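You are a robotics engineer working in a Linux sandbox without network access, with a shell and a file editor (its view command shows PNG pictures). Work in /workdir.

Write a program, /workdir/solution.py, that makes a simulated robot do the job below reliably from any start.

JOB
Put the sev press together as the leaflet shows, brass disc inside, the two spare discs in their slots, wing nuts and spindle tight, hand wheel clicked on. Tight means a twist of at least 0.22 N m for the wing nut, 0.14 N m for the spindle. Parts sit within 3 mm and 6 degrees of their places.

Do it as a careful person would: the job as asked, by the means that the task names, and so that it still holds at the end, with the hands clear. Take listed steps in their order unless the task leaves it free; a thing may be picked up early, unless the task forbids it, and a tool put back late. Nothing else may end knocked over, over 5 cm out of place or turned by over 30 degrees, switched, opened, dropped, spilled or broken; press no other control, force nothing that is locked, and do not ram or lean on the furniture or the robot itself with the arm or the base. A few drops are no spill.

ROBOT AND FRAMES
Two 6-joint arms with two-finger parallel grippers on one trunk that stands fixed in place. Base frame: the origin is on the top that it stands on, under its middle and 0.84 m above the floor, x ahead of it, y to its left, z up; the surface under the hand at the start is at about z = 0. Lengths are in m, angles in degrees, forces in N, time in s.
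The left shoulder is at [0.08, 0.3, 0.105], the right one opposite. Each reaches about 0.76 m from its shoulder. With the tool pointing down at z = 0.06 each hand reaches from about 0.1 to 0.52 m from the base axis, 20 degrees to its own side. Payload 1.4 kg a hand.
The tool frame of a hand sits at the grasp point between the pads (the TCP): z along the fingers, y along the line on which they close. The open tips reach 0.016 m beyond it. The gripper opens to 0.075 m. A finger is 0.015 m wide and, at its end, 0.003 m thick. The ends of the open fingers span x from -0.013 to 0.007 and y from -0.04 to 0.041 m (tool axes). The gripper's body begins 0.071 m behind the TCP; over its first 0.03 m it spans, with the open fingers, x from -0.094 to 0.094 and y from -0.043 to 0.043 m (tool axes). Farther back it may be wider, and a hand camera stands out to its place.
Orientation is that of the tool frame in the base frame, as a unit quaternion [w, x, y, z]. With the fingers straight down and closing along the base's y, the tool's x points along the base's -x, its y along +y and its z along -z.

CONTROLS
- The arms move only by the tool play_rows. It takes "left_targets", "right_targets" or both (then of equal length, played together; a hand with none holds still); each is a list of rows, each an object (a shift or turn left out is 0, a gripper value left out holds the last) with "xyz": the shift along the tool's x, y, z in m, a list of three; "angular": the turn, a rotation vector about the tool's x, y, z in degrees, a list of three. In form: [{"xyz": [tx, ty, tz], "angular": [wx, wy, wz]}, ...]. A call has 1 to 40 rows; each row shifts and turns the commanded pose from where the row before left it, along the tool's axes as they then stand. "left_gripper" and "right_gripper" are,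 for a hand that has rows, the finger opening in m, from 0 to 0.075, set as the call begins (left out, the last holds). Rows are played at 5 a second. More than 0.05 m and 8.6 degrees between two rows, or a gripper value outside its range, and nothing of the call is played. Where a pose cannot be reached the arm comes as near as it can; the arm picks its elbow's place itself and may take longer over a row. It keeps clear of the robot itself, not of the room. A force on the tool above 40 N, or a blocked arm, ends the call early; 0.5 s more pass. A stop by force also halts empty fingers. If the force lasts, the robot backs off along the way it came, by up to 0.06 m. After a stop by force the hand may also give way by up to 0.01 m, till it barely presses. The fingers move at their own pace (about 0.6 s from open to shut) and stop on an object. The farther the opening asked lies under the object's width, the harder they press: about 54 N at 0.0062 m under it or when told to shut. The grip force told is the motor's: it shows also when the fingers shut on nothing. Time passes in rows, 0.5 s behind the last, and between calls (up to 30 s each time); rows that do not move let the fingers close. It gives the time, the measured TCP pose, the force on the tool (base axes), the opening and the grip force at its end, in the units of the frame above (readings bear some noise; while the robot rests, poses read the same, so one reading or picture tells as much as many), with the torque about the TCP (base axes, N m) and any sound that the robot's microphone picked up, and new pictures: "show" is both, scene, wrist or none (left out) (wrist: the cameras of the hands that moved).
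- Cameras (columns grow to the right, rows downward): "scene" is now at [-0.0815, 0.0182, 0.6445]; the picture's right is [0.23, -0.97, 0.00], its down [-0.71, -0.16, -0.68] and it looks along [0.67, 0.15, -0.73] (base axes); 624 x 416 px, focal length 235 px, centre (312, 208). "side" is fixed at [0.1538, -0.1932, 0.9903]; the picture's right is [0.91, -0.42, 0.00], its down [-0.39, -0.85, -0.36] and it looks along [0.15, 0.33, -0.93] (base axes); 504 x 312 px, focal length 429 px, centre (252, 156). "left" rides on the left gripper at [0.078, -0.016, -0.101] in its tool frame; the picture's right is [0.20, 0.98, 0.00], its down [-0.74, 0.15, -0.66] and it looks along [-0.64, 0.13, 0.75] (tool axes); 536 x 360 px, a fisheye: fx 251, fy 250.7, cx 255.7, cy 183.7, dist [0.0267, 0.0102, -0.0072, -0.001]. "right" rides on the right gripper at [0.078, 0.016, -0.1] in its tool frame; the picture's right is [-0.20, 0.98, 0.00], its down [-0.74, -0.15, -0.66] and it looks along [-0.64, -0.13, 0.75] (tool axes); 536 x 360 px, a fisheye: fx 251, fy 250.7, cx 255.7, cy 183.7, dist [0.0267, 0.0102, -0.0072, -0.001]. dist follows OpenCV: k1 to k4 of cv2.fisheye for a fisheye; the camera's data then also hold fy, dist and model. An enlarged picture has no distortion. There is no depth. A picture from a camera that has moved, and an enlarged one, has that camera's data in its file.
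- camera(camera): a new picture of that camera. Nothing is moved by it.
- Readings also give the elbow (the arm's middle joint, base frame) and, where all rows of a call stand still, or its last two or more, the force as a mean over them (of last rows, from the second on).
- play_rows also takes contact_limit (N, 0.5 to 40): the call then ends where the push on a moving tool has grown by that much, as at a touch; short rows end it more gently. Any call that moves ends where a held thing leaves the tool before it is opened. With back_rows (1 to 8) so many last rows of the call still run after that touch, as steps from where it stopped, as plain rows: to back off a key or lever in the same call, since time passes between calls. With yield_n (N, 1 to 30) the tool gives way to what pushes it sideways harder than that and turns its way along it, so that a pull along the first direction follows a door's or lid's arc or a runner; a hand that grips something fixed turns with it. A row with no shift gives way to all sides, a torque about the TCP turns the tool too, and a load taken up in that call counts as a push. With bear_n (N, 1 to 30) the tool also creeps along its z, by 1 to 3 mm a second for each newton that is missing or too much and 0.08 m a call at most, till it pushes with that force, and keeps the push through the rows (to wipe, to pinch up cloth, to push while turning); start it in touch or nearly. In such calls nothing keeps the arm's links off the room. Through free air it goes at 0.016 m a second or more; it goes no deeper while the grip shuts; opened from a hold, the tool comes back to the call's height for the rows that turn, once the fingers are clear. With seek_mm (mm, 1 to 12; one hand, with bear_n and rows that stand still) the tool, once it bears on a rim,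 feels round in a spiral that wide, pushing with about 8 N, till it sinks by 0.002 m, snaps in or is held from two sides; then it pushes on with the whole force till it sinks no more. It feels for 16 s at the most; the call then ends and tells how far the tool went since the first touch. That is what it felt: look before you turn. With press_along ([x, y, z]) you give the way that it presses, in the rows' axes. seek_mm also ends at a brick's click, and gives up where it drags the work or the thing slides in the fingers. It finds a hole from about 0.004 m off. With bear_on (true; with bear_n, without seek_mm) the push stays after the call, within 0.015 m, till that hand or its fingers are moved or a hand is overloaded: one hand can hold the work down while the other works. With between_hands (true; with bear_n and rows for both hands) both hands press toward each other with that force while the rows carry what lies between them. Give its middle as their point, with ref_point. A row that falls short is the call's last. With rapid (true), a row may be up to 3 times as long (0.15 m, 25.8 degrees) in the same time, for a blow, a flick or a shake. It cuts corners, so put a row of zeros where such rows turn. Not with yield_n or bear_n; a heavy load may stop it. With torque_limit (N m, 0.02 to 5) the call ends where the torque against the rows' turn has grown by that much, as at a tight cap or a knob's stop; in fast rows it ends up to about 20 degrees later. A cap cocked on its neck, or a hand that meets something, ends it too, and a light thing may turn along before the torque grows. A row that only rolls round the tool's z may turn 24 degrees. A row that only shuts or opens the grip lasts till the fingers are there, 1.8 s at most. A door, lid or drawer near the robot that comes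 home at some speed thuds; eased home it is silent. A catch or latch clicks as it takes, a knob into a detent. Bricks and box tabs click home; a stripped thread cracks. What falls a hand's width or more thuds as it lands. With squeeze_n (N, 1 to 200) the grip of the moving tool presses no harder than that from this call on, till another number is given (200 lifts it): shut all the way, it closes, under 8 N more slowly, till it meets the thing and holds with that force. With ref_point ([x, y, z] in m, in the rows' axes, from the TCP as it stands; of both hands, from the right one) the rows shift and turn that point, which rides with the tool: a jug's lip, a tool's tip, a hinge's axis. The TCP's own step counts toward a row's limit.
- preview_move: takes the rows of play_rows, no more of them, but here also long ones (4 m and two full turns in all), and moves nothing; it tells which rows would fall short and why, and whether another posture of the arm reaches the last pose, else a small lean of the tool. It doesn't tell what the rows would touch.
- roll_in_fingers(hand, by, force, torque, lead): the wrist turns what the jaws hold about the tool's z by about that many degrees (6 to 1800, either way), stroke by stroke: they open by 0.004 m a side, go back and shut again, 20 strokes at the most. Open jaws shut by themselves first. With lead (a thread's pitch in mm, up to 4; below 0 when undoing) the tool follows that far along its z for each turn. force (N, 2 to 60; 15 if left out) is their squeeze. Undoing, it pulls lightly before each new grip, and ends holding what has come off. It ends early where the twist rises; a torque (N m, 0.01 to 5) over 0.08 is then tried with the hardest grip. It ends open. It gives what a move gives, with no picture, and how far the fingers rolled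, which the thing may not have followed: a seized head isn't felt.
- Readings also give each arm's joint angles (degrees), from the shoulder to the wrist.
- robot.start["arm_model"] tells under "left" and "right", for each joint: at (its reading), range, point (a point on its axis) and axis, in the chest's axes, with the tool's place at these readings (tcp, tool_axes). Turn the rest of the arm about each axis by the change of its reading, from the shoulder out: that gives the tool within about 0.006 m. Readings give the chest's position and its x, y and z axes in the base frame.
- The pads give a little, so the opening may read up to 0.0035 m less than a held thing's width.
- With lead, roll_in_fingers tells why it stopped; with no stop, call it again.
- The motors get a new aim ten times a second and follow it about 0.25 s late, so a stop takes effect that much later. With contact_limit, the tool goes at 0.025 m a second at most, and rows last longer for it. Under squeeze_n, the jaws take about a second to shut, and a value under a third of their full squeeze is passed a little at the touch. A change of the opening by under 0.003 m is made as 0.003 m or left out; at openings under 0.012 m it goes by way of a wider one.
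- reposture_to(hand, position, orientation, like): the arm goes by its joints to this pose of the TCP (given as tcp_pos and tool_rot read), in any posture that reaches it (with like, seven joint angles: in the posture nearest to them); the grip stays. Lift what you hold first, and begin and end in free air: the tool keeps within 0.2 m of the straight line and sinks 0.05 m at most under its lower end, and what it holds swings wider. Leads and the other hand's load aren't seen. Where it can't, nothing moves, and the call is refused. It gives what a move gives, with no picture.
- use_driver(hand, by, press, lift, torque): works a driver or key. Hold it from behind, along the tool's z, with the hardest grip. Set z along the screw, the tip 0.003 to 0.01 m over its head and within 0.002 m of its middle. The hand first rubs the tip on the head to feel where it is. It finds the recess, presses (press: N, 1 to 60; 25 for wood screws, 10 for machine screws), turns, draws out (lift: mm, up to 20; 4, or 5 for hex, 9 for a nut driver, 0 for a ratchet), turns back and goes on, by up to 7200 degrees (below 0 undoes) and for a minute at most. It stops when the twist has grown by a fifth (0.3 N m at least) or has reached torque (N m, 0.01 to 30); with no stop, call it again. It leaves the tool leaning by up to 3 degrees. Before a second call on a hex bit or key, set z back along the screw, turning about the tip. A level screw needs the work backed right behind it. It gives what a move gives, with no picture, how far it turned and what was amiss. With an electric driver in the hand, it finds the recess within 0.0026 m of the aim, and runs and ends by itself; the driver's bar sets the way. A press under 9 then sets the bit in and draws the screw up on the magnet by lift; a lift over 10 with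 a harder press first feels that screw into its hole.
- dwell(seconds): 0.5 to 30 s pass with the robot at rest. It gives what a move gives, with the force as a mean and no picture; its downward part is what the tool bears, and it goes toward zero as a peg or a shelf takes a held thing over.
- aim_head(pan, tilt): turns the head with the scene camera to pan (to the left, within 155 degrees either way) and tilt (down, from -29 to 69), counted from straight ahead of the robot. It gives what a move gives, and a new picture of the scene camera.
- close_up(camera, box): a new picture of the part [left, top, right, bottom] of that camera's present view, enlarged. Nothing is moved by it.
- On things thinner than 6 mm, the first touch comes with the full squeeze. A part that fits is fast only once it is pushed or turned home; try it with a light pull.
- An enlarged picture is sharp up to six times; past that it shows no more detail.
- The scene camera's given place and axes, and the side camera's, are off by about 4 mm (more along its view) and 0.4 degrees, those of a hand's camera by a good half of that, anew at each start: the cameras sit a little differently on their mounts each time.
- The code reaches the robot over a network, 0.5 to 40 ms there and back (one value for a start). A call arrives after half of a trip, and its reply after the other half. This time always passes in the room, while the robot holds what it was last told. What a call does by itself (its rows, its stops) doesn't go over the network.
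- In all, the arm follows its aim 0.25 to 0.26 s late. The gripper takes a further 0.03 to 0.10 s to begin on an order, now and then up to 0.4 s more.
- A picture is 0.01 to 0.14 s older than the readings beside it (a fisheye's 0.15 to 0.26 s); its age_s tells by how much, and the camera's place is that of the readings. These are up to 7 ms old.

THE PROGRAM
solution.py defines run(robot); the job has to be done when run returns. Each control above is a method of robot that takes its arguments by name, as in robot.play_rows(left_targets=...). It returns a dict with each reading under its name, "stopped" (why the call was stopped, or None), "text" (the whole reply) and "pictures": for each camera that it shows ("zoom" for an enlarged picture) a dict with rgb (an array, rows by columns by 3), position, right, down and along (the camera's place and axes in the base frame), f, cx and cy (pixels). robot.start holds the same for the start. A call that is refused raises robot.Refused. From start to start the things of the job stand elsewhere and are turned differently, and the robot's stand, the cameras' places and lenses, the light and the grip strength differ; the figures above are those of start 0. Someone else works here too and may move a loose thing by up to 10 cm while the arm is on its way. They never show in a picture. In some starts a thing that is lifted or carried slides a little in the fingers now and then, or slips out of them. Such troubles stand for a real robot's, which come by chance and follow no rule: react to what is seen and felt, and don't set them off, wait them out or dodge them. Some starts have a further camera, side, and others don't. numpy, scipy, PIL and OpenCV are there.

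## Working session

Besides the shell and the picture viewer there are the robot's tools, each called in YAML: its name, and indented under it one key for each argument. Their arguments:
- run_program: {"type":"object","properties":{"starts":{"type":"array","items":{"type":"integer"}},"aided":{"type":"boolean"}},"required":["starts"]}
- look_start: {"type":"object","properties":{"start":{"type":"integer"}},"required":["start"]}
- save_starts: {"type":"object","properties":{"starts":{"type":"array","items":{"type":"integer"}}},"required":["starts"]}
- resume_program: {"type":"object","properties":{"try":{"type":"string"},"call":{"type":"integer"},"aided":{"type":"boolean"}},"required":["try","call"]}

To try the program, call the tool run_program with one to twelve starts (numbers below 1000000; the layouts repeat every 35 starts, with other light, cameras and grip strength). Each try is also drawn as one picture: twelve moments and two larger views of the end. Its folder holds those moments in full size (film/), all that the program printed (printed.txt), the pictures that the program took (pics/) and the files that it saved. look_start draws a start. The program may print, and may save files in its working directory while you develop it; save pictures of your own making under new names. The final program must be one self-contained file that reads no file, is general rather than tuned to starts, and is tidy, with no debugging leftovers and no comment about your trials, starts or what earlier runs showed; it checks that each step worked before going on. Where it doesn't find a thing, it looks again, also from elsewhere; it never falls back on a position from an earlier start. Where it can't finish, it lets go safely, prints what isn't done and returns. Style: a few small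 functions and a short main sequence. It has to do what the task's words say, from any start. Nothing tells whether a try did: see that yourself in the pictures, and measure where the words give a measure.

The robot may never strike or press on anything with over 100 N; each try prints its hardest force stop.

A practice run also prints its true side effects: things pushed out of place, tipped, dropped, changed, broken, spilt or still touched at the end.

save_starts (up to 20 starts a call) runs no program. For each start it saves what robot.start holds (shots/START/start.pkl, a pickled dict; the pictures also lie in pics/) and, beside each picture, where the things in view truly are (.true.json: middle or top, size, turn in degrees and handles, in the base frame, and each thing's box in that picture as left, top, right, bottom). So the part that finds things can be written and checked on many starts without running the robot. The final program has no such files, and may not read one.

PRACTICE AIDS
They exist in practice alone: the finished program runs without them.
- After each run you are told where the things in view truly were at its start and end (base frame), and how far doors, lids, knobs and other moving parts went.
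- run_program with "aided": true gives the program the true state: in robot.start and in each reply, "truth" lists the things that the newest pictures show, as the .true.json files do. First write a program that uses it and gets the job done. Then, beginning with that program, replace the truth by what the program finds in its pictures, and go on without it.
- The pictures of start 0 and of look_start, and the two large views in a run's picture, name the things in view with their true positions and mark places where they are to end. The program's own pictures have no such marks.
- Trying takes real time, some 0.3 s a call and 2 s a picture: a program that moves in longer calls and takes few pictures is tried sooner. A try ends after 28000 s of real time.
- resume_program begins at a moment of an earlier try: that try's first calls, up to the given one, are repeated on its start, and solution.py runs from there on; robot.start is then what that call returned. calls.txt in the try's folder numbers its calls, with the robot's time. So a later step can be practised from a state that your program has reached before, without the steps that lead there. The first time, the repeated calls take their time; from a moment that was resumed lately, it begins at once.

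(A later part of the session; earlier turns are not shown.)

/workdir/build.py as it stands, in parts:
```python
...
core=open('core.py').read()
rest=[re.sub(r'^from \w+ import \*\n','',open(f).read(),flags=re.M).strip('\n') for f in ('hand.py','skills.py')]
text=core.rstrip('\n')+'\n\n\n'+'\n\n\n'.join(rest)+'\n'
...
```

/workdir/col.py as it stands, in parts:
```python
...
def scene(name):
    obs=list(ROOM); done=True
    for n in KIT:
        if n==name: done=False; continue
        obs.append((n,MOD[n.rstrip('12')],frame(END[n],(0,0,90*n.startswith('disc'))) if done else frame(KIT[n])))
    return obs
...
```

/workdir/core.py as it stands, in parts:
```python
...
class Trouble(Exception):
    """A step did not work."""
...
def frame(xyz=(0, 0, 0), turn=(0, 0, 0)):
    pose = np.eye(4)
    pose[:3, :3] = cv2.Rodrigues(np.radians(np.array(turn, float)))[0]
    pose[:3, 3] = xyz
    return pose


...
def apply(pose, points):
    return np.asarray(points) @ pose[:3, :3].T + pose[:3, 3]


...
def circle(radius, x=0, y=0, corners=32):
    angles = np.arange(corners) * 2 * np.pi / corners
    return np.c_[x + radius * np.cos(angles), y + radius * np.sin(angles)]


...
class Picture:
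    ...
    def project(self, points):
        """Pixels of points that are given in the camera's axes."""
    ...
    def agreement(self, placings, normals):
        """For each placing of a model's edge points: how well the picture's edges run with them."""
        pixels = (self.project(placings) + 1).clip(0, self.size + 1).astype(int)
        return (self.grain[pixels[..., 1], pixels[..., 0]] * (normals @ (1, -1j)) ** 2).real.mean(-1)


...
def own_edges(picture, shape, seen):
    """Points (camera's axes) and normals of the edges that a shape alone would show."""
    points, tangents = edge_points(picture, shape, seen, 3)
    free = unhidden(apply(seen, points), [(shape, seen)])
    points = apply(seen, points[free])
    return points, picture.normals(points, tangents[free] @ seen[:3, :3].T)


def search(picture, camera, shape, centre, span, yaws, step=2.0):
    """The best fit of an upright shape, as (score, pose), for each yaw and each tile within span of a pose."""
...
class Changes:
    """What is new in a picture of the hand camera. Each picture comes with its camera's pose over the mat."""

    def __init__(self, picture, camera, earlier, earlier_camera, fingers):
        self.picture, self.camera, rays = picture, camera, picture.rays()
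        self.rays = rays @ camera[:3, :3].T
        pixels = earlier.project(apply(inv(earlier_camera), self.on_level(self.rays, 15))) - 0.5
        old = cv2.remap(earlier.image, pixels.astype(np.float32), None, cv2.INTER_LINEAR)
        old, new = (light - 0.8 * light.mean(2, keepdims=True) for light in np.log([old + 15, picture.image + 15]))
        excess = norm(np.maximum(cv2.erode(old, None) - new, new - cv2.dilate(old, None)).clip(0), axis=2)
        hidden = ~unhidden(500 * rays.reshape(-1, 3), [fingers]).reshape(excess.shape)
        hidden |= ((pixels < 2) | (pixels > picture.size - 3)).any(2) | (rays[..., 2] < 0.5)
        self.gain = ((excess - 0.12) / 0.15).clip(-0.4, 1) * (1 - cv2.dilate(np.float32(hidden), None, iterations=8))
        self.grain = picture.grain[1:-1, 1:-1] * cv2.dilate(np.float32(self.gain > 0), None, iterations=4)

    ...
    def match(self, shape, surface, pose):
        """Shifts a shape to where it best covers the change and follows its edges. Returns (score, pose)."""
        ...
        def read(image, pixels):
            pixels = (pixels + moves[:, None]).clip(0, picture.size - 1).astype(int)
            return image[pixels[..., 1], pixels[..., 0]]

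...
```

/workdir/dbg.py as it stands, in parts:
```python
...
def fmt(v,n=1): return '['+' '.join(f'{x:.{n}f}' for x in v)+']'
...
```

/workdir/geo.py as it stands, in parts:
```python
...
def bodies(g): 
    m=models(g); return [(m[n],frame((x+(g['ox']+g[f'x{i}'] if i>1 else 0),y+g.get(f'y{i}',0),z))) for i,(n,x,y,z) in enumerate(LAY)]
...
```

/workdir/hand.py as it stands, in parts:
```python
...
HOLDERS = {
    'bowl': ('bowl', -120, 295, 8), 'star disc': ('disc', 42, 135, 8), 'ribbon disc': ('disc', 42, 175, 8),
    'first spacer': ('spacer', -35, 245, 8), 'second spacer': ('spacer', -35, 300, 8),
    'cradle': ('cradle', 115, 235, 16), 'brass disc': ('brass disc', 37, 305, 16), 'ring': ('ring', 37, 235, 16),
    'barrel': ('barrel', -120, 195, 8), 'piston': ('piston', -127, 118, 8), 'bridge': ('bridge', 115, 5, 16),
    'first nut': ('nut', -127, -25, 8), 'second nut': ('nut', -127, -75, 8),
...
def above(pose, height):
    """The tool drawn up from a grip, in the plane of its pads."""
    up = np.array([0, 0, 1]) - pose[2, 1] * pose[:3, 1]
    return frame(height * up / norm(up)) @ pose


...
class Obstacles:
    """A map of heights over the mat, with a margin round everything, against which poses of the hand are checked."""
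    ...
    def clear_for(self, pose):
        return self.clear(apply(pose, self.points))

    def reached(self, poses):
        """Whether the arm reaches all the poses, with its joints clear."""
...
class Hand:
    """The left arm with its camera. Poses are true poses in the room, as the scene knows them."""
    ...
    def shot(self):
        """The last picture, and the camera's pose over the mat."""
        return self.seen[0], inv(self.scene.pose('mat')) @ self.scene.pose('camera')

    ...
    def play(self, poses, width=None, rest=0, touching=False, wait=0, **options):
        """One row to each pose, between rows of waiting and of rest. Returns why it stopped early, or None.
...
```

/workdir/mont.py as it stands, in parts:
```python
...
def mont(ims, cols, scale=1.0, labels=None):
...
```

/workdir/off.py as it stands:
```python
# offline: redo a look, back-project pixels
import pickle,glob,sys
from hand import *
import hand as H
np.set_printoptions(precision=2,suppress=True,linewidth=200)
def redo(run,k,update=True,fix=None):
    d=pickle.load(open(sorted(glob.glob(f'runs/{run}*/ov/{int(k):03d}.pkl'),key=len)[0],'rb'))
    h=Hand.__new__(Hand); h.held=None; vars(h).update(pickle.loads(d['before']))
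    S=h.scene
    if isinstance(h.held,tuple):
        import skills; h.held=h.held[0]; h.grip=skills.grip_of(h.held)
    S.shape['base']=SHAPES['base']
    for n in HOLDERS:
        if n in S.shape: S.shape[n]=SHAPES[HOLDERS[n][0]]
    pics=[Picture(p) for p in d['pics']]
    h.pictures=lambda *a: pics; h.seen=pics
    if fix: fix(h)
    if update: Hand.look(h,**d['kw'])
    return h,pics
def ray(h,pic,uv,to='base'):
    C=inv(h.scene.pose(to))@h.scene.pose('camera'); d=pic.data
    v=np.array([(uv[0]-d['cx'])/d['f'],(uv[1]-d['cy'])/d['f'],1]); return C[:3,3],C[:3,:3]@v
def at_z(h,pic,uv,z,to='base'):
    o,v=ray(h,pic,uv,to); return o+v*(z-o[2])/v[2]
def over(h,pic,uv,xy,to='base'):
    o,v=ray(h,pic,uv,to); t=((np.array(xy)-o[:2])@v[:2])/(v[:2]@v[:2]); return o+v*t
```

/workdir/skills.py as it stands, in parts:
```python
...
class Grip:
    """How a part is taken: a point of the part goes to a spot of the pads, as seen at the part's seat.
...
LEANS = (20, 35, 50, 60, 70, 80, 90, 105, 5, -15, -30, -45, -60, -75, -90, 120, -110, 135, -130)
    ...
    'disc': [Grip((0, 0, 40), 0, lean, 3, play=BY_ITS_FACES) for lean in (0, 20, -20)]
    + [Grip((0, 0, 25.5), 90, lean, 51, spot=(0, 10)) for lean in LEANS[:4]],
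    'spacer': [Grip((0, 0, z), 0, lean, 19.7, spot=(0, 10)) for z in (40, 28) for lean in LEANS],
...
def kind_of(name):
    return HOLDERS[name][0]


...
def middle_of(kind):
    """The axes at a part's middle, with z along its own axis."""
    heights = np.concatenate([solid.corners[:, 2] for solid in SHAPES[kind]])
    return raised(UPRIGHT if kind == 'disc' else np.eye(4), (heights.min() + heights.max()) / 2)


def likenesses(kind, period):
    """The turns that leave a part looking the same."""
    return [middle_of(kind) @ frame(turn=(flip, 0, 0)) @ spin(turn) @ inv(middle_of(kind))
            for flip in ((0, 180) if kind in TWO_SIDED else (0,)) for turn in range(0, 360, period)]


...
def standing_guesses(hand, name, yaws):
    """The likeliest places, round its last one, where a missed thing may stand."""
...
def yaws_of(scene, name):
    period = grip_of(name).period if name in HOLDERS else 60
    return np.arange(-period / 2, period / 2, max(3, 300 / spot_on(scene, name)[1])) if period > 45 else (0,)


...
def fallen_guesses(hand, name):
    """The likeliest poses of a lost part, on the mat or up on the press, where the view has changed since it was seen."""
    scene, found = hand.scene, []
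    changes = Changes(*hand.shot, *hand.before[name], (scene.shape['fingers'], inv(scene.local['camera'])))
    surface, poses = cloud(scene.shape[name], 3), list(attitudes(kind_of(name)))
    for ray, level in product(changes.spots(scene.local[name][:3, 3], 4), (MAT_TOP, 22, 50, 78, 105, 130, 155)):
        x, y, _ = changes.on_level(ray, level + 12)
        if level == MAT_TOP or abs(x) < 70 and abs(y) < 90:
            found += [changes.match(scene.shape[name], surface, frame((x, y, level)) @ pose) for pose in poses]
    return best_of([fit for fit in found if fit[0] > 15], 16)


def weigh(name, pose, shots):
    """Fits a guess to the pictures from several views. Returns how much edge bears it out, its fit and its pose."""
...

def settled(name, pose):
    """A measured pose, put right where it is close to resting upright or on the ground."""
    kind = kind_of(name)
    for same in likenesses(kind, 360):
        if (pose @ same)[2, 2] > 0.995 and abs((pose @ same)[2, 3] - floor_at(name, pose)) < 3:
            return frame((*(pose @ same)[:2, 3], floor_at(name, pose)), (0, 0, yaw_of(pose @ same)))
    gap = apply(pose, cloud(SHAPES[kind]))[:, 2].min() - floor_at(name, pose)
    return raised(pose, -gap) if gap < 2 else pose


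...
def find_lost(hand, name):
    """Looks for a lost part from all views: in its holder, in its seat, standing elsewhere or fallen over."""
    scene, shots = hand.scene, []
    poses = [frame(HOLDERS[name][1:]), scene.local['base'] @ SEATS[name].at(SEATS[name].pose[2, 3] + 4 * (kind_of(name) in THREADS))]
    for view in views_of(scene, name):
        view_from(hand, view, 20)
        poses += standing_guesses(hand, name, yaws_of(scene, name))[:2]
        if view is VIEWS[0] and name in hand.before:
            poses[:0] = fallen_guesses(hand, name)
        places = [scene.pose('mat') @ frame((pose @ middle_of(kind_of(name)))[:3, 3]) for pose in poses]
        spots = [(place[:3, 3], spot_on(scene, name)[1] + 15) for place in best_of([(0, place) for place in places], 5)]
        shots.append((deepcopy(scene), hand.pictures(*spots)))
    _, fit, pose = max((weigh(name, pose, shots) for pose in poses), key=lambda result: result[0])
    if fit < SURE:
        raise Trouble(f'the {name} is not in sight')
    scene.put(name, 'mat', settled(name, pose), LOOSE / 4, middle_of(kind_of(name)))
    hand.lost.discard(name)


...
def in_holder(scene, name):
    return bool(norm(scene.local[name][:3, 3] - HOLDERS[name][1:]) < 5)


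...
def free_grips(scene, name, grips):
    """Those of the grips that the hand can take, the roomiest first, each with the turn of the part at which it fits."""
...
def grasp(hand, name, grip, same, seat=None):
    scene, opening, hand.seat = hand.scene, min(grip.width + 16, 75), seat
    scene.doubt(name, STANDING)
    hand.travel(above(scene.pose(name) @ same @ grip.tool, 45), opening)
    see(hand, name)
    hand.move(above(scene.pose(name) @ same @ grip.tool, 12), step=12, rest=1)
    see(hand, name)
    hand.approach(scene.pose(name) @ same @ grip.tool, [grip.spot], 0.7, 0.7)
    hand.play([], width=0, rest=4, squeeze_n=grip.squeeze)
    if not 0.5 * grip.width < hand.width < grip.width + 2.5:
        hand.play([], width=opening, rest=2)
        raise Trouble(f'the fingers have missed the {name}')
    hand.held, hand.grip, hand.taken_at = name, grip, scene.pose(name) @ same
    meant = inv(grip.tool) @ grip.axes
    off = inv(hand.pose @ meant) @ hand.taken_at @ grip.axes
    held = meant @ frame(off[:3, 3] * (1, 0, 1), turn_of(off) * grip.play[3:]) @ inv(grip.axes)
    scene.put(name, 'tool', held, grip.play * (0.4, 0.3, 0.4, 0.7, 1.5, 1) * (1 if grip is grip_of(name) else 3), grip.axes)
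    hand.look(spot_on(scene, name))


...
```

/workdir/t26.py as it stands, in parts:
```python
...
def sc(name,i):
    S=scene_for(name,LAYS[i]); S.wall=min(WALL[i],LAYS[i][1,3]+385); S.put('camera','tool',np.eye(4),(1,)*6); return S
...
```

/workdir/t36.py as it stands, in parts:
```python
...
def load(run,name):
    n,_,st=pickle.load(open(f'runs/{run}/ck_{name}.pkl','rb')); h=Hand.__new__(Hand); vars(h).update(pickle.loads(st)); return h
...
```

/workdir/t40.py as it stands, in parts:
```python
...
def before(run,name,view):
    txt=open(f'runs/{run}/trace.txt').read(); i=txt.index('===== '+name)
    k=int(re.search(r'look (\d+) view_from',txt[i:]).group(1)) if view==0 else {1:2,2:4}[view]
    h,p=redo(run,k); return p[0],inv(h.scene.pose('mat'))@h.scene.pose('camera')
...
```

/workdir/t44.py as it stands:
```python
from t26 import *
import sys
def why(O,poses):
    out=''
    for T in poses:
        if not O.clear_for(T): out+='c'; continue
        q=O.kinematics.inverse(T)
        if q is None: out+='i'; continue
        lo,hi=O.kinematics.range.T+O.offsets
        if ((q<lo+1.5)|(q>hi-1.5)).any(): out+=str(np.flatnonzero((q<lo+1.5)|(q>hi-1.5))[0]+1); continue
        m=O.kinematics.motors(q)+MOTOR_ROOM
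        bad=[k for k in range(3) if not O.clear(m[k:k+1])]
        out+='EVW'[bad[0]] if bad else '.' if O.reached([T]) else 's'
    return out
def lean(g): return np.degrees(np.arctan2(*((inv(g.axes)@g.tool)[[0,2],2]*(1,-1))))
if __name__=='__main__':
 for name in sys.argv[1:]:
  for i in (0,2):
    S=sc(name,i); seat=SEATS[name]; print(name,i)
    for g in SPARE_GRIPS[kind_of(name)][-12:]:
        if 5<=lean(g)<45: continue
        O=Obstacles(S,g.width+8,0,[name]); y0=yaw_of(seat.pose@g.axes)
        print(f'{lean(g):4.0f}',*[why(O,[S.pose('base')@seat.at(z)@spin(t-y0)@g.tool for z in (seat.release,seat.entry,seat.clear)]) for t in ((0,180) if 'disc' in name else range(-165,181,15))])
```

```bash
cd /workdir; python - <<'E'
s=open('skills.py').read()
s=s.replace('''def settled(name, pose):''','''def sighted(name, pose, shots):
    """Fits a guess to the first view, and moves it along the line of sight to where the other views bear it out best."""
    pose = weigh(name, pose, shots[:1])[2]
    views = [inv(scene.pose('camera')) @ scene.pose('mat') for scene, _ in shots]
    ray = (inv(views[0]) - pose @ middle_of(kind_of(name)))[:3, 3]
    shifts, scores = np.outer(np.arange(-21, 28), ray / norm(ray)), np.zeros(49)
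    for view, (scene, (picture, *_)) in zip(views[1:], shots[1:]):
        points, normals = own_edges(picture, scene.shape[name], view @ pose)
        if len(points):
            scores += picture.agreement(points + (shifts @ view[:3, :3].T)[:, None], normals)
    return frame(shifts[scores.argmax()]) @ pose


def settled(name, pose):''')
open('skills.py','w').write(s)
E
cat > t54.py <<'E'
# offline find_lost on recorded drops
from off import *
import dbg,re,time,skills; from skills import *; from dbg import fmt; Hand.look=dbg._look
def cases(pat):
    for f in sorted(glob.glob(f'runs/{pat}*/trace.txt')):
        run=f.split('/')[1]
        for part in open(f).read().split('===== ')[1:]:
            name=re.match(r'(.*?) \d+ real',part)[1]
            if 'RAISED' not in part or name not in HOLDERS: continue
            a,b=part.split('RAISED',1); b=re.split(r'look \d+ grasp',b)[0]; L=re.findall(r'look (\d+) view_from',b)
            if len(L)>=4: yield run,name,re.search(r'look (\d+) view_from',a)[1],L[1:4]
def show(name,r):
    M=r[2]@middle_of(kind_of(name)); return f'{r[0]:.0f}/{r[1]:.2f} {fmt(M[:3,3],0)} t{np.degrees(np.arccos(M[2,2])):.0f}'
if __name__=='__main__':
  for i,(run,name,b,L) in enumerate(cases(sys.argv[1])):
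    if i%2!=int(sys.argv[2]): continue
    t=time.time(); before=redo(run,b)[0].shot; shots=[]; poses=[]
    for k in L:
        h,p=redo(run,k); h.before={name:before}; poses+=standing_guesses(h,name,yaws_of(h.scene,name))[:2]
        if not shots: fallen=fallen_guesses(h,name)
        shots.append((deepcopy(h.scene),p[:1]))
    pickle.dump((fallen,poses,[(s,[q.data for q in p]) for s,p in shots]),open(f'tmp/lost_{run}_{name}.pkl','wb'))
    t1=time.time(); A=max((weigh(name,p,shots) for p in fallen+poses),key=lambda r:r[0]); t2=time.time()
    B=max((weigh(name,sighted(name,p,shots),shots) for p in fallen),key=lambda r:r[0],default=A)
    print(run[-2:],name,'old',show(name,A),'new',show(name,B),f'{t1-t:.0f}+{t2-t1:.0f}+{time.time()-t2:.0f}s',flush=True)
E
(OMP_NUM_THREADS=1 python t54.py 037 0 > tmp/a.txt 2>&1 & OMP_NUM_THREADS=1 python t54.py 037 1 > tmp/b.txt 2>&1; wait); cat tmp/a.txt tmp/b.txt
```

```text
t0 bowl old 214/0.72 [-72 -12 36] t39 new 217/0.72 [-72 -12 36] t39 10+4+4s
t1 first spacer old 114/0.74 [-60 116 20] t91 new 116/0.77 [-59 115 17] t90 3+3+3s
t2 second spacer old 103/0.67 [-4 83 48] t1 new 125/0.74 [-4 84 47] t0 3+3+3s
t3 brass disc old 128/0.72 [-72 10 33] t91 new 132/0.73 [-72 10 33] t91 5+3+4s
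t5 piston old -2/0.33 [31 147 35] t8 new -68/0.02 [-125 126 21] t21 7+3+3s
t7 bridge old 62/0.43 [-56 74 196] t29 new 131/0.50 [-58 62 198] t25 168+4+4s
t8 first nut old 81/0.70 [-128 -26 18] t3 new 81/0.70 [-128 -26 18] t3 11+1+0s
t9 star disc old 139/0.83 [-30 130 10] t1 new 143/0.84 [-29 130 9] t1 15+3+3s
t9 brass disc old 147/0.88 [-29 130 10] t0 new 120/0.84 [-2 1 90] t1 10+3+3s
t0 first spacer old 23/0.47 [5 -7 25] t73 new 44/0.53 [3 -6 32] t92 5+3+3s
t1 second spacer old 24/0.47 [38 243 32] t54 new 27/0.46 [5 203 37] t54 2+3+3s
t2 brass disc old 84/0.74 [-21 224 18] t18 new 84/0.74 [-19 225 16] t17 3+3+3s
t5 barrel old 206/0.85 [-120 -33 32] t91 new 207/0.85 [-120 -33 32] t91 6+4+4s
t6 cradle old 31/0.38 [127 156 21] t4 new 17/0.38 [118 267 22] t36 128+4+4s
t8 bowl old 241/0.75 [-70 -2 36] t43 new 241/0.75 [-70 -2 36] t43 10+3+3s
t8 spindle old -2/0.00 [-181 90 30] t0 new 4/0.35 [-15 184 33] t81 4+3+3s
t9 cradle old 223/0.54 [8 -6 73] t2 new 458/0.71 [0 -1 80] t0 199+5+5s
```

```bash
cd /workdir; cat > t55.py <<'E'
import pickle,sys,cv2,numpy as np
from skills import *; from mont import mont
ims=[]
for a in sys.argv[1:]:
    fallen,poses,shots=pickle.load(open(f'tmp/lost_{a}.pkl','rb'))
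    for s,p in shots[:3]:
        im=p[0]['rgb'][...,::-1].copy(); im=cv2.convertScaleAbs(im,alpha=max(1,95/im.mean()))
        if s is shots[0][0]:
            for i,q in enumerate(fallen):
                u,v=Picture(p[0]).project(apply(inv(s.pose('camera'))@s.pose('mat')@q@middle_of(kind_of(a.split('_')[-1])),(0,0,0))).astype(int); cv2.circle(im,(int(u),int(v)),2,(255,0,255),-1)
        ims.append(im)
cv2.imwrite('tmp/a.png',mont(ims,3))
E
python t55.py "037_start1_second spacer" 037_start6_cradle 037_start7_bridge 037_start5_piston 037_start8_spindle
```

```text
(no output)
```

View /workdir/tmp/a.png

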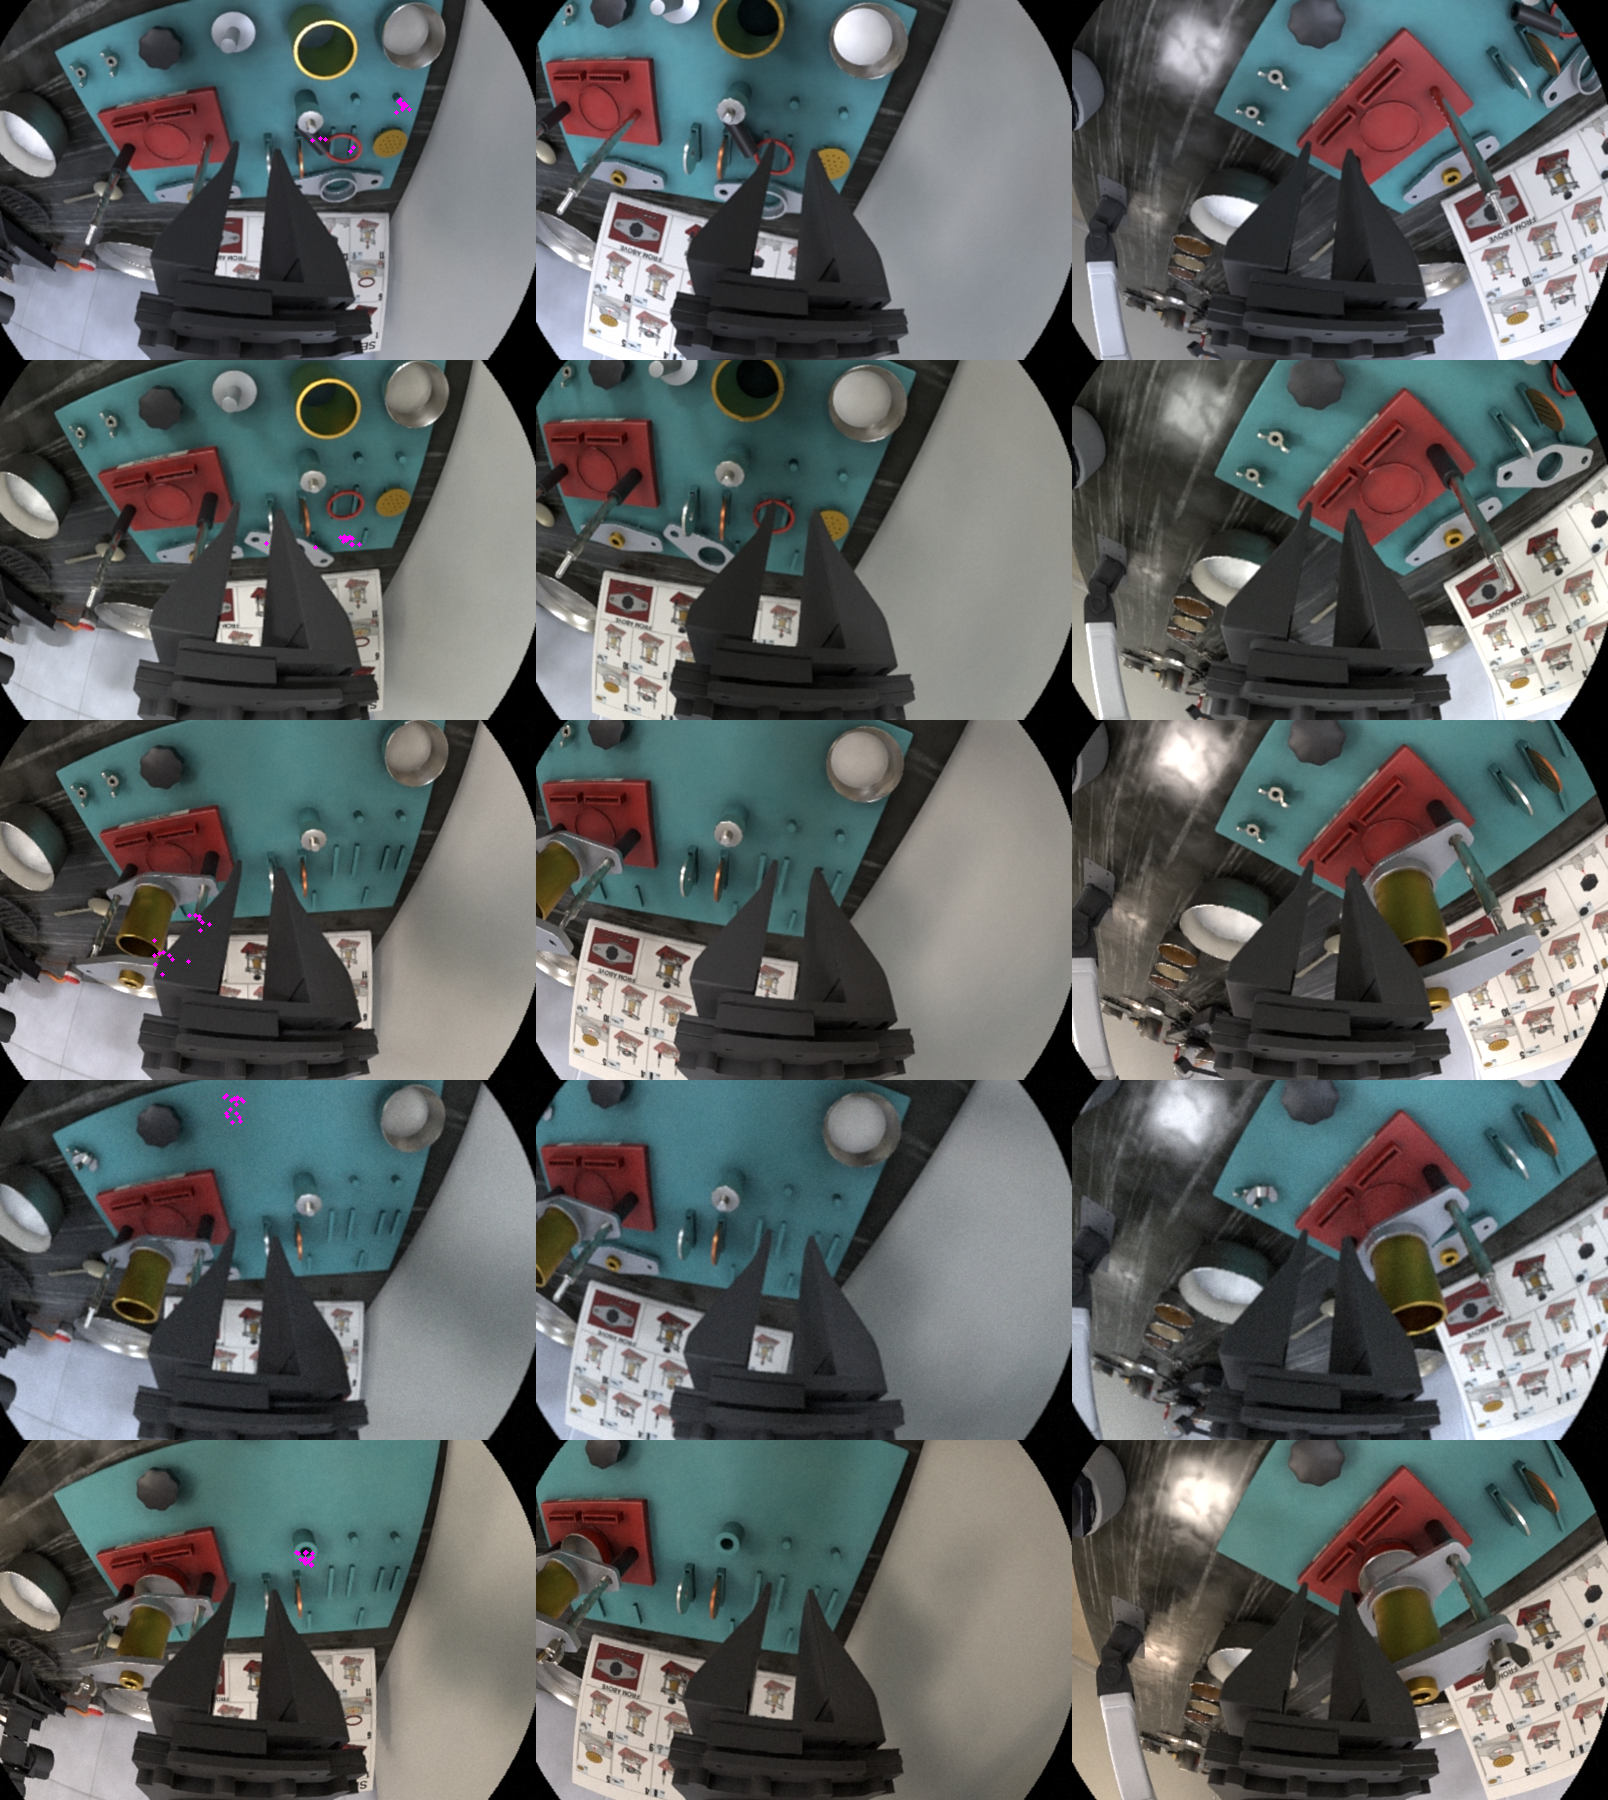

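```bash
cd /workdir; cat t43.py; cat t46.py | head -30
```

```text
# feasibility of grips for fallen parts on the flat mat
from t26 import *
import sys,time,skills
REST={'star disc':[(0,0)],'ribbon disc':[(0,0)],'first spacer':[(90,0)],'brass disc':[(0,0)],'ring':[(0,0)],'barrel':[(90,0)],'piston':[(90,0),(109,0)],'first nut':[(0,0)],'spindle':[(90,0)],'wheel':[(37,0)]}
R=np.random.default_rng(0)
for name in sys.argv[1:] or REST:
    kind=kind_of(name); C=np.concatenate([s.corners for s in SHAPES[kind]]); out=[]; t=time.time()
    for _ in range(400):
        if len(out)==14: break
        i=R.integers(35); S=sc(name,i); tilt,roll=REST[name][len(out)%len(REST[name])]; way=R.uniform(0,360) if kind not in LONG else R.uniform(-20,20)
        P=spin(way)@frame(turn=(0,tilt,0))@spin(roll)@inv(middle_of(kind)); k=R.uniform(0,1.2)
        xy=np.array(HOLDERS[name][1:3])*(1-k)+k*np.array([-40,0])+R.normal(0,30,2); P=frame((*xy,8-apply(P,C)[:,2].min()))@P
        O=Obstacles(S,20,0,[name])
        if not O.clear(apply(S.pose('mat')@P,cloud(SHAPES[kind]))): continue
        S.put(name,'mat',P,STANDING)
        try:
            r=choose_grip(S,name)
            if not r: raise Trouble
            g,same,seat=r; T=S.pose(name)@same@g.tool; m=max([m for m in (14,9,5,2,0) if Obstacles(S,min(g.width+16,75),m,[name]).clear_for(T)])
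            out.append('std' if g is GRIPS[kind] else f"{np.degrees(np.arctan2(*((inv(g.axes)@g.tool)[[0,2],2]*(1,-1)))):.0f}r{seat.release:.0f}m{m}")
        except Trouble:
            class Hh: scene=S; pose=np.eye(4); move=lambda *a,**k:0
            skills.grasp=lambda *a:0; skills.set_down=lambda h,p:p
            try: t1=time.time(); p=lay_aside(Hh,name); out.append(f'aside{time.time()-t1:.0f}s')
            except Trouble: out.append(f'NO({xy[0]:.0f},{xy[1]:.0f})')
    print(name,f'{(time.time()-t)/14:.0f}s',*out,flush=True)
# usual grips from real checkpoints
from t44 import *
import dbg,glob
class R: start=None; Refused=Exception
res={}
for f in sorted(glob.glob('runs/0[23][789]_*/ck_*.pkl')):
    n=f.split('ck_')[1][:-4]
    if n not in SEATS or hash(f)%2!=int(sys.argv[1]): continue
    try: h=dbg.restore(R,f)
    except Exception as e: continue
    S=h.scene
    if S.parent[n]!='mat' or not in_holder(S,n): continue
    g=grip_of(n); r=next(free_grips(S,n,[g]),None)
    if r: T=S.pose(n)@r[1]@g.tool; m=max([m for m in (14,9,5,2,0) if Obstacles(S,min(g.width+16,75),m,[n,'stands']).clear_for(T)])
    res.setdefault(n,[]).append(f'{yaw_of(S.local[n]@r[1]@g.axes):.0f}/{m}' if r else 'NO:'+f[5:16])
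for n in res: print(n,*res[n])
```

```bash
cd /workdir; python - <<'E'
s=open('skills.py').read()
def rep(a,b,n=1):
    global s
    assert s.count(a)==n,(a,s.count(a))
    s=s.replace(a,b)
rep("+ [Grip((0, 0, 25.5), 90, lean, 51, spot=(0, 10)) for lean in LEANS[:4]],","+ [Grip((0, 0, 25.5), 90, lean, 51, spot=(-3.5, 12.5), squeeze=20) for lean in (55, 60, 50, 66)],")
rep('''    changes = Changes(*hand.shot, *hand.before[name], (scene.shape['fingers'], inv(scene.local['camera'])))
''','''    fingers = scene.shape['fingers'], inv(scene.local['camera'])
    vacated = scene.shape[name], inv(hand.shot[1]) @ frame(HOLDERS[name][1:])
    changes = Changes(*hand.shot, *hand.before[name], [fingers, vacated])
''')
rep('''    scene, shots = hand.scene, []
''','''    scene, shots, fallen = hand.scene, [], []
''')
rep('''            poses[:0] = fallen_guesses(hand, name)
        places = [scene.pose('mat') @ frame((pose @ middle_of(kind_of(name)))[:3, 3]) for pose in poses]''','''            fallen = fallen_guesses(hand, name)
        places = [scene.pose('mat') @ frame((pose @ middle_of(kind_of(name)))[:3, 3]) for pose in fallen + poses]''')
rep('''    _, fit, pose = max((weigh''','''    poses += fallen + [sighted(name, pose, shots) for pose in fallen]
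    _, fit, pose = max((weigh''')
rep('''        hand.play([], width=opening, rest=2)
        raise Trouble(f'the fingers have missed''','''        hand.play([], width=opening, rest=2)
        if not in_holder(scene, name):
            hand.lost.add(name)
        raise Trouble(f'the fingers have missed''')
open('skills.py','w').write(s)
s=open('core.py').read()
rep('''    """What is new in a picture of the hand camera. Each picture comes with its camera's pose over the mat."""

    def __init__(self, picture, camera, earlier, earlier_camera, fingers):''','''    """What is new in a picture of the hand camera, apart from some bodies. Each picture comes with its camera's pose."""

    def __init__(self, picture, camera, earlier, earlier_camera, ignored):''')
rep("[fingers]).reshape","ignored).reshape")
open('core.py','w').write(s)
E
(OMP_NUM_THREADS=1 timeout 500 python t43.py "star disc" ring > tmp/a.txt 2>&1 & OMP_NUM_THREADS=1 timeout 500 python t43.py "brass disc" "ribbon disc" > tmp/b.txt 2>&1; wait); cat tmp/a.txt tmp/b.txt | tail; head -20 t26.py
```

```text
star disc 2s NO(-28,128) NO(-33,122) NO(-94,0) NO(-12,113) NO(-36,129) NO(-30,143) NO(-13,118) NO(-15,116) NO(-8,111) NO(-18,133) NO(-17,128)
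ring 1s 17r92m14 17r92m9 17r92m14 17r92m9 17r92m9 17r92m5 17r92m9 17r92m5 25r92m9 17r92m9 17r92m9 0r92m14 17r92m9 NO(-31,186)
brass disc 2s 25r94m5 25r94m5 37r94m9 25r94m2 25r94m0 25r94m9 37r94m9 aside2s 37r94m5 NO(-17,135) 25r94m2 37r94m5 25r94m2
ribbon disc 3s NO(-54,133) NO(-35,134) NO(-33,112) NO(-71,121) NO(-27,127) NO(-31,111) NO(-32,113) NO(-19,139) NO(-26,142) NO(-46,114) NO(-46,118) NO(-22,132) NO(-13,125) NO(-24,141)
from plan import *
import time
WALL=[445,560,536,454,462,446,551,515,438,441,559,481,568,553,557,577,551,499,488,443,550,494,563,558,549,494,463,444,557,544,564,572,561,442,554]
def sc(name,i):
    S=scene_for(name,LAYS[i]); S.wall=min(WALL[i],LAYS[i][1,3]+385); S.put('camera','tool',np.eye(4),(1,)*6); return S
if __name__=='__main__':
  import sys
  for name in sys.argv[1:] or SEATS:
    out=[]
    for i in (0,2,3,8,9,10,11,12,13,15,18,19,29,33):
        S=sc(name,i); g=grip_of(name); w=min(g.width+16,75)
        try:
            g,same=choose_grip(S,name); t=yaw_of(same); T=S.pose(name)@same@g.tool; out+=["S"]*(g is not grip_of(name))
            m=max([m for m in (14,9,5,2,0) if Obstacles(S,w,m,[name]).clear_for(T)]); out.append(f'{yaw_of(spin(t)@g.axes):.0f}/{m}')
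        except Trouble: out.append('NO')
    print(name,*out,flush=True)
```

```bash
cd /workdir; cat > t56.py <<'E'
from t26 import *
for name in ('star disc','ribbon disc'):
  for lean in (-60,-50,30,40,50,55,60,66):
    g=Grip((0,0,25.5),90,lean,51,spot=(-3.5,12.5) if lean>0 else (5.3,13)); g2=Grip((0,0,25.5),-90,lean,51,spot=(-3.5,12.5)); out=[]; pk=[]
    for i in (0,3,9,11,12,15):
        S=sc(name,i); O=Obstacles(S,66,0,[name]); T=S.pose('base')@SEATS[name].at(22)@g.tool
        out.append(('c' if O.clear_for(T) else '-')+('r' if O.reached([T]) else '-'))
        S.put(name,'mat',frame((-70,120,9.5))@inv(middle_of('disc')),STANDING)
        pk.append(len(list(free_grips(S,name,[g]))))
    print(name,lean,*out,pk,T[:3,2].round(2))
E
python t56.py
```

```text
star disc -60 -- -- -- -- -- -- [1, 1, 1, 1, 1, 1] [-0.8  0.  -0.5]
star disc -50 -- -- -- -- -- -- [0, 0, 0, 0, 0, 0] [-0.8  0.  -0.7]
star disc 30 cr cr cr cr cr cr [0, 0, 0, 0, 0, 0] [ 0.5 -0.  -0.8]
star disc 40 cr cr cr cr cr cr [0, 0, 0, 0, 0, 0] [ 0.7 -0.  -0.8]
star disc 50 cr cr cr cr cr cr [0, 0, 0, 0, 0, 0] [ 0.8 -0.  -0.6]
star disc 55 cr cr cr cr cr cr [0, 0, 0, 0, 0, 0] [ 0.8 -0.  -0.6]
star disc 60 cr cr cr cr cr cr [0, 0, 0, 0, 0, 0] [ 0.9 -0.  -0.5]
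star disc 66 -r -r -r -r -r -- [0, 0, 0, 0, 0, 0] [ 0.9 -0.  -0.4]
ribbon disc -60 -- -- -- -- -- -- [1, 1, 1, 1, 1, 1] [-0.8  0.  -0.5]
ribbon disc -50 -- -- -- -- -- -- [0, 0, 0, 0, 0, 0] [-0.8  0.  -0.7]
ribbon disc 30 -r -r -r -r -r -r [0, 0, 0, 0, 0, 0] [ 0.5 -0.  -0.8]
ribbon disc 40 -r -r -r -r -r -r [0, 0, 0, 0, 0, 0] [ 0.7 -0.  -0.8]
ribbon disc 50 cr cr cr cr cr cr [0, 0, 0, 0, 0, 0] [ 0.8 -0.  -0.6]
ribbon disc 55 cr cr cr cr cr cr [0, 0, 0, 0, 0, 0] [ 0.8 -0.  -0.6]
ribbon disc 60 cr cr cr cr cr cr [0, 0, 0, 0, 0, 0] [ 0.9 -0.  -0.5]
ribbon disc 66 -r -r -r -r -r -r [0, 0, 0, 0, 0, 0] [ 0.9 -0.  -0.4]
```

```bash
cd /workdir; cat > t56.py <<'E'
from t26 import *
name='star disc'
for i in (0,11):
 for lean in (60,55):
  g=Grip((0,0,25.5),90,lean,51,spot=(-3.5,12.5)); S=sc(name,i); O=Obstacles(S,67,2,[name]); print(i,lean,S.pose('mat')[:2,3].round())
  for x in (-140,-100,-60,-20,20,70):
    row=[]
    for y in (-90,-50,70,110,150,190,230,270,310):
        S.put(name,'mat',frame((x,y,9.5))@inv(middle_of('disc')),STANDING); c=r=b=0
        for same in likenesses('disc',10):
            T=S.pose(name)@same@g.tool
            if T[2,2]>0: continue
            cc=O.clear_for(T); rr=O.reached([T,above(T,45)]); c+=cc; r+=rr; b+=cc and rr
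        row.append(f'{c:2d}/{r:2d}/{b:<2d}')
    print(f'{x:5d}',*row)
E
python t56.py
```

```text
0 60 [377.  83.]
 -140  0/13/0   0/12/0   0/24/0   1/27/0   0/26/0   0/19/0   1/15/0   3/14/0   2/12/0 
 -100  1/ 9/0   0/11/0   0/20/0   0/22/0   0/25/0   0/20/0   0/18/0   0/14/0   0/11/0 
  -60  0/ 9/0   0/ 9/0   0/16/0   0/19/0   0/20/0   0/12/0   0/10/0   0/10/0   0/ 9/0 
  -20  0/ 8/0   0/ 9/0   0/14/0   0/16/0   0/15/0   0/11/0   0/ 9/0   0/ 8/0   0/ 8/0 
   20  0/ 8/0   0/ 8/0   0/12/0   0/13/0   0/13/0   0/ 7/0   0/ 7/0   0/ 7/0   0/ 7/0 
   70  0/ 5/0   0/ 7/0   0/ 9/0   0/10/0   0/12/0   0/ 6/0   0/ 5/0   0/ 6/0   0/ 5/0 
0 55 [377.  83.]
 -140  0/10/0   0/12/0   0/19/0   1/21/0   0/21/0   0/17/0   1/14/0   4/13/0   2/12/0 
 -100  1/ 7/0   0/10/0   0/18/0   0/18/0   0/15/0   0/12/0   0/10/0   1/10/0   0/11/0 
  -60  0/ 6/0   0/ 9/0   0/16/0   0/16/0   0/18/0   0/ 8/0   0/ 9/0   0/ 8/0   0/ 8/0 
  -20  0/ 7/0   0/ 8/0   0/13/0   0/14/0   0/15/0   0/ 8/0   0/ 8/0   0/ 7/0   0/ 7/0 
   20  0/ 6/0   0/ 7/0   0/11/0   0/13/0   0/13/0   0/ 6/0   0/ 7/0   0/ 6/0   0/ 6/0 
   70  0/ 4/0   0/ 5/0   0/ 9/0   0/10/0   0/12/0   0/ 5/0   0/ 5/0   0/ 5/0   0/ 5/0 
11 60 [362. 124.]
 -140  0/14/0   0/15/0   0/28/0   1/28/0   0/25/0   0/19/0   1/16/0   3/13/0   2/ 9/0 
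 -100  1/10/0   0/12/0   0/26/0   0/29/0   0/28/0   0/20/0   0/16/0   0/13/0   0/10/0 
  -60  0/11/0   0/10/0   0/19/0   0/22/0   0/24/0   0/14/0   0/12/0   0/11/0   0/10/0 
  -20  0/ 9/0   0/11/0   0/17/0   0/18/0   0/18/0   0/ 9/0   0/ 9/0   0/ 8/0   0/ 9/0 
   20  0/ 9/0   0/ 9/0   0/14/0   0/15/0   0/15/0   0/ 8/0   0/ 8/0   0/ 7/0   0/ 7/0 
   70  0/ 6/0   0/ 7/0   0/10/0   0/11/0   0/12/0   0/ 7/0   0/ 6/0   0/ 5/0   0/ 5/0 
11 55 [362. 124.]
 -140  0/13/0   0/15/0   0/24/0   1/26/0   0/24/0   0/19/0   1/15/0   4/13/0   3/10/0 
 -100  1/ 8/0   0/11/0   0/21/0   0/20/0   0/18/0   0/15/0   0/12/0   1/12/0   1/10/0 
  -60  0/ 8/0   0/ 9/0   0/18/0   0/20/0   0/16/0   0/10/0   0/10/0   0/10/0   0/ 9/0 
  -20  0/ 7/0   0/ 9/0   0/15/0   0/16/0   0/13/0   0/ 8/0   0/ 8/0   0/ 8/0   0/ 8/0 
   20  0/ 6/0   0/ 7/0   0/14/0   0/14/0   0/ 9/0   0/ 7/0   0/ 7/0   0/ 6/0   0/ 7/0 
   70  0/ 5/0   0/ 5/0   0/ 9/0   0/12/0   0/ 9/0   0/ 6/0   0/ 6/0   0/ 5/0   0/ 4/0 
```

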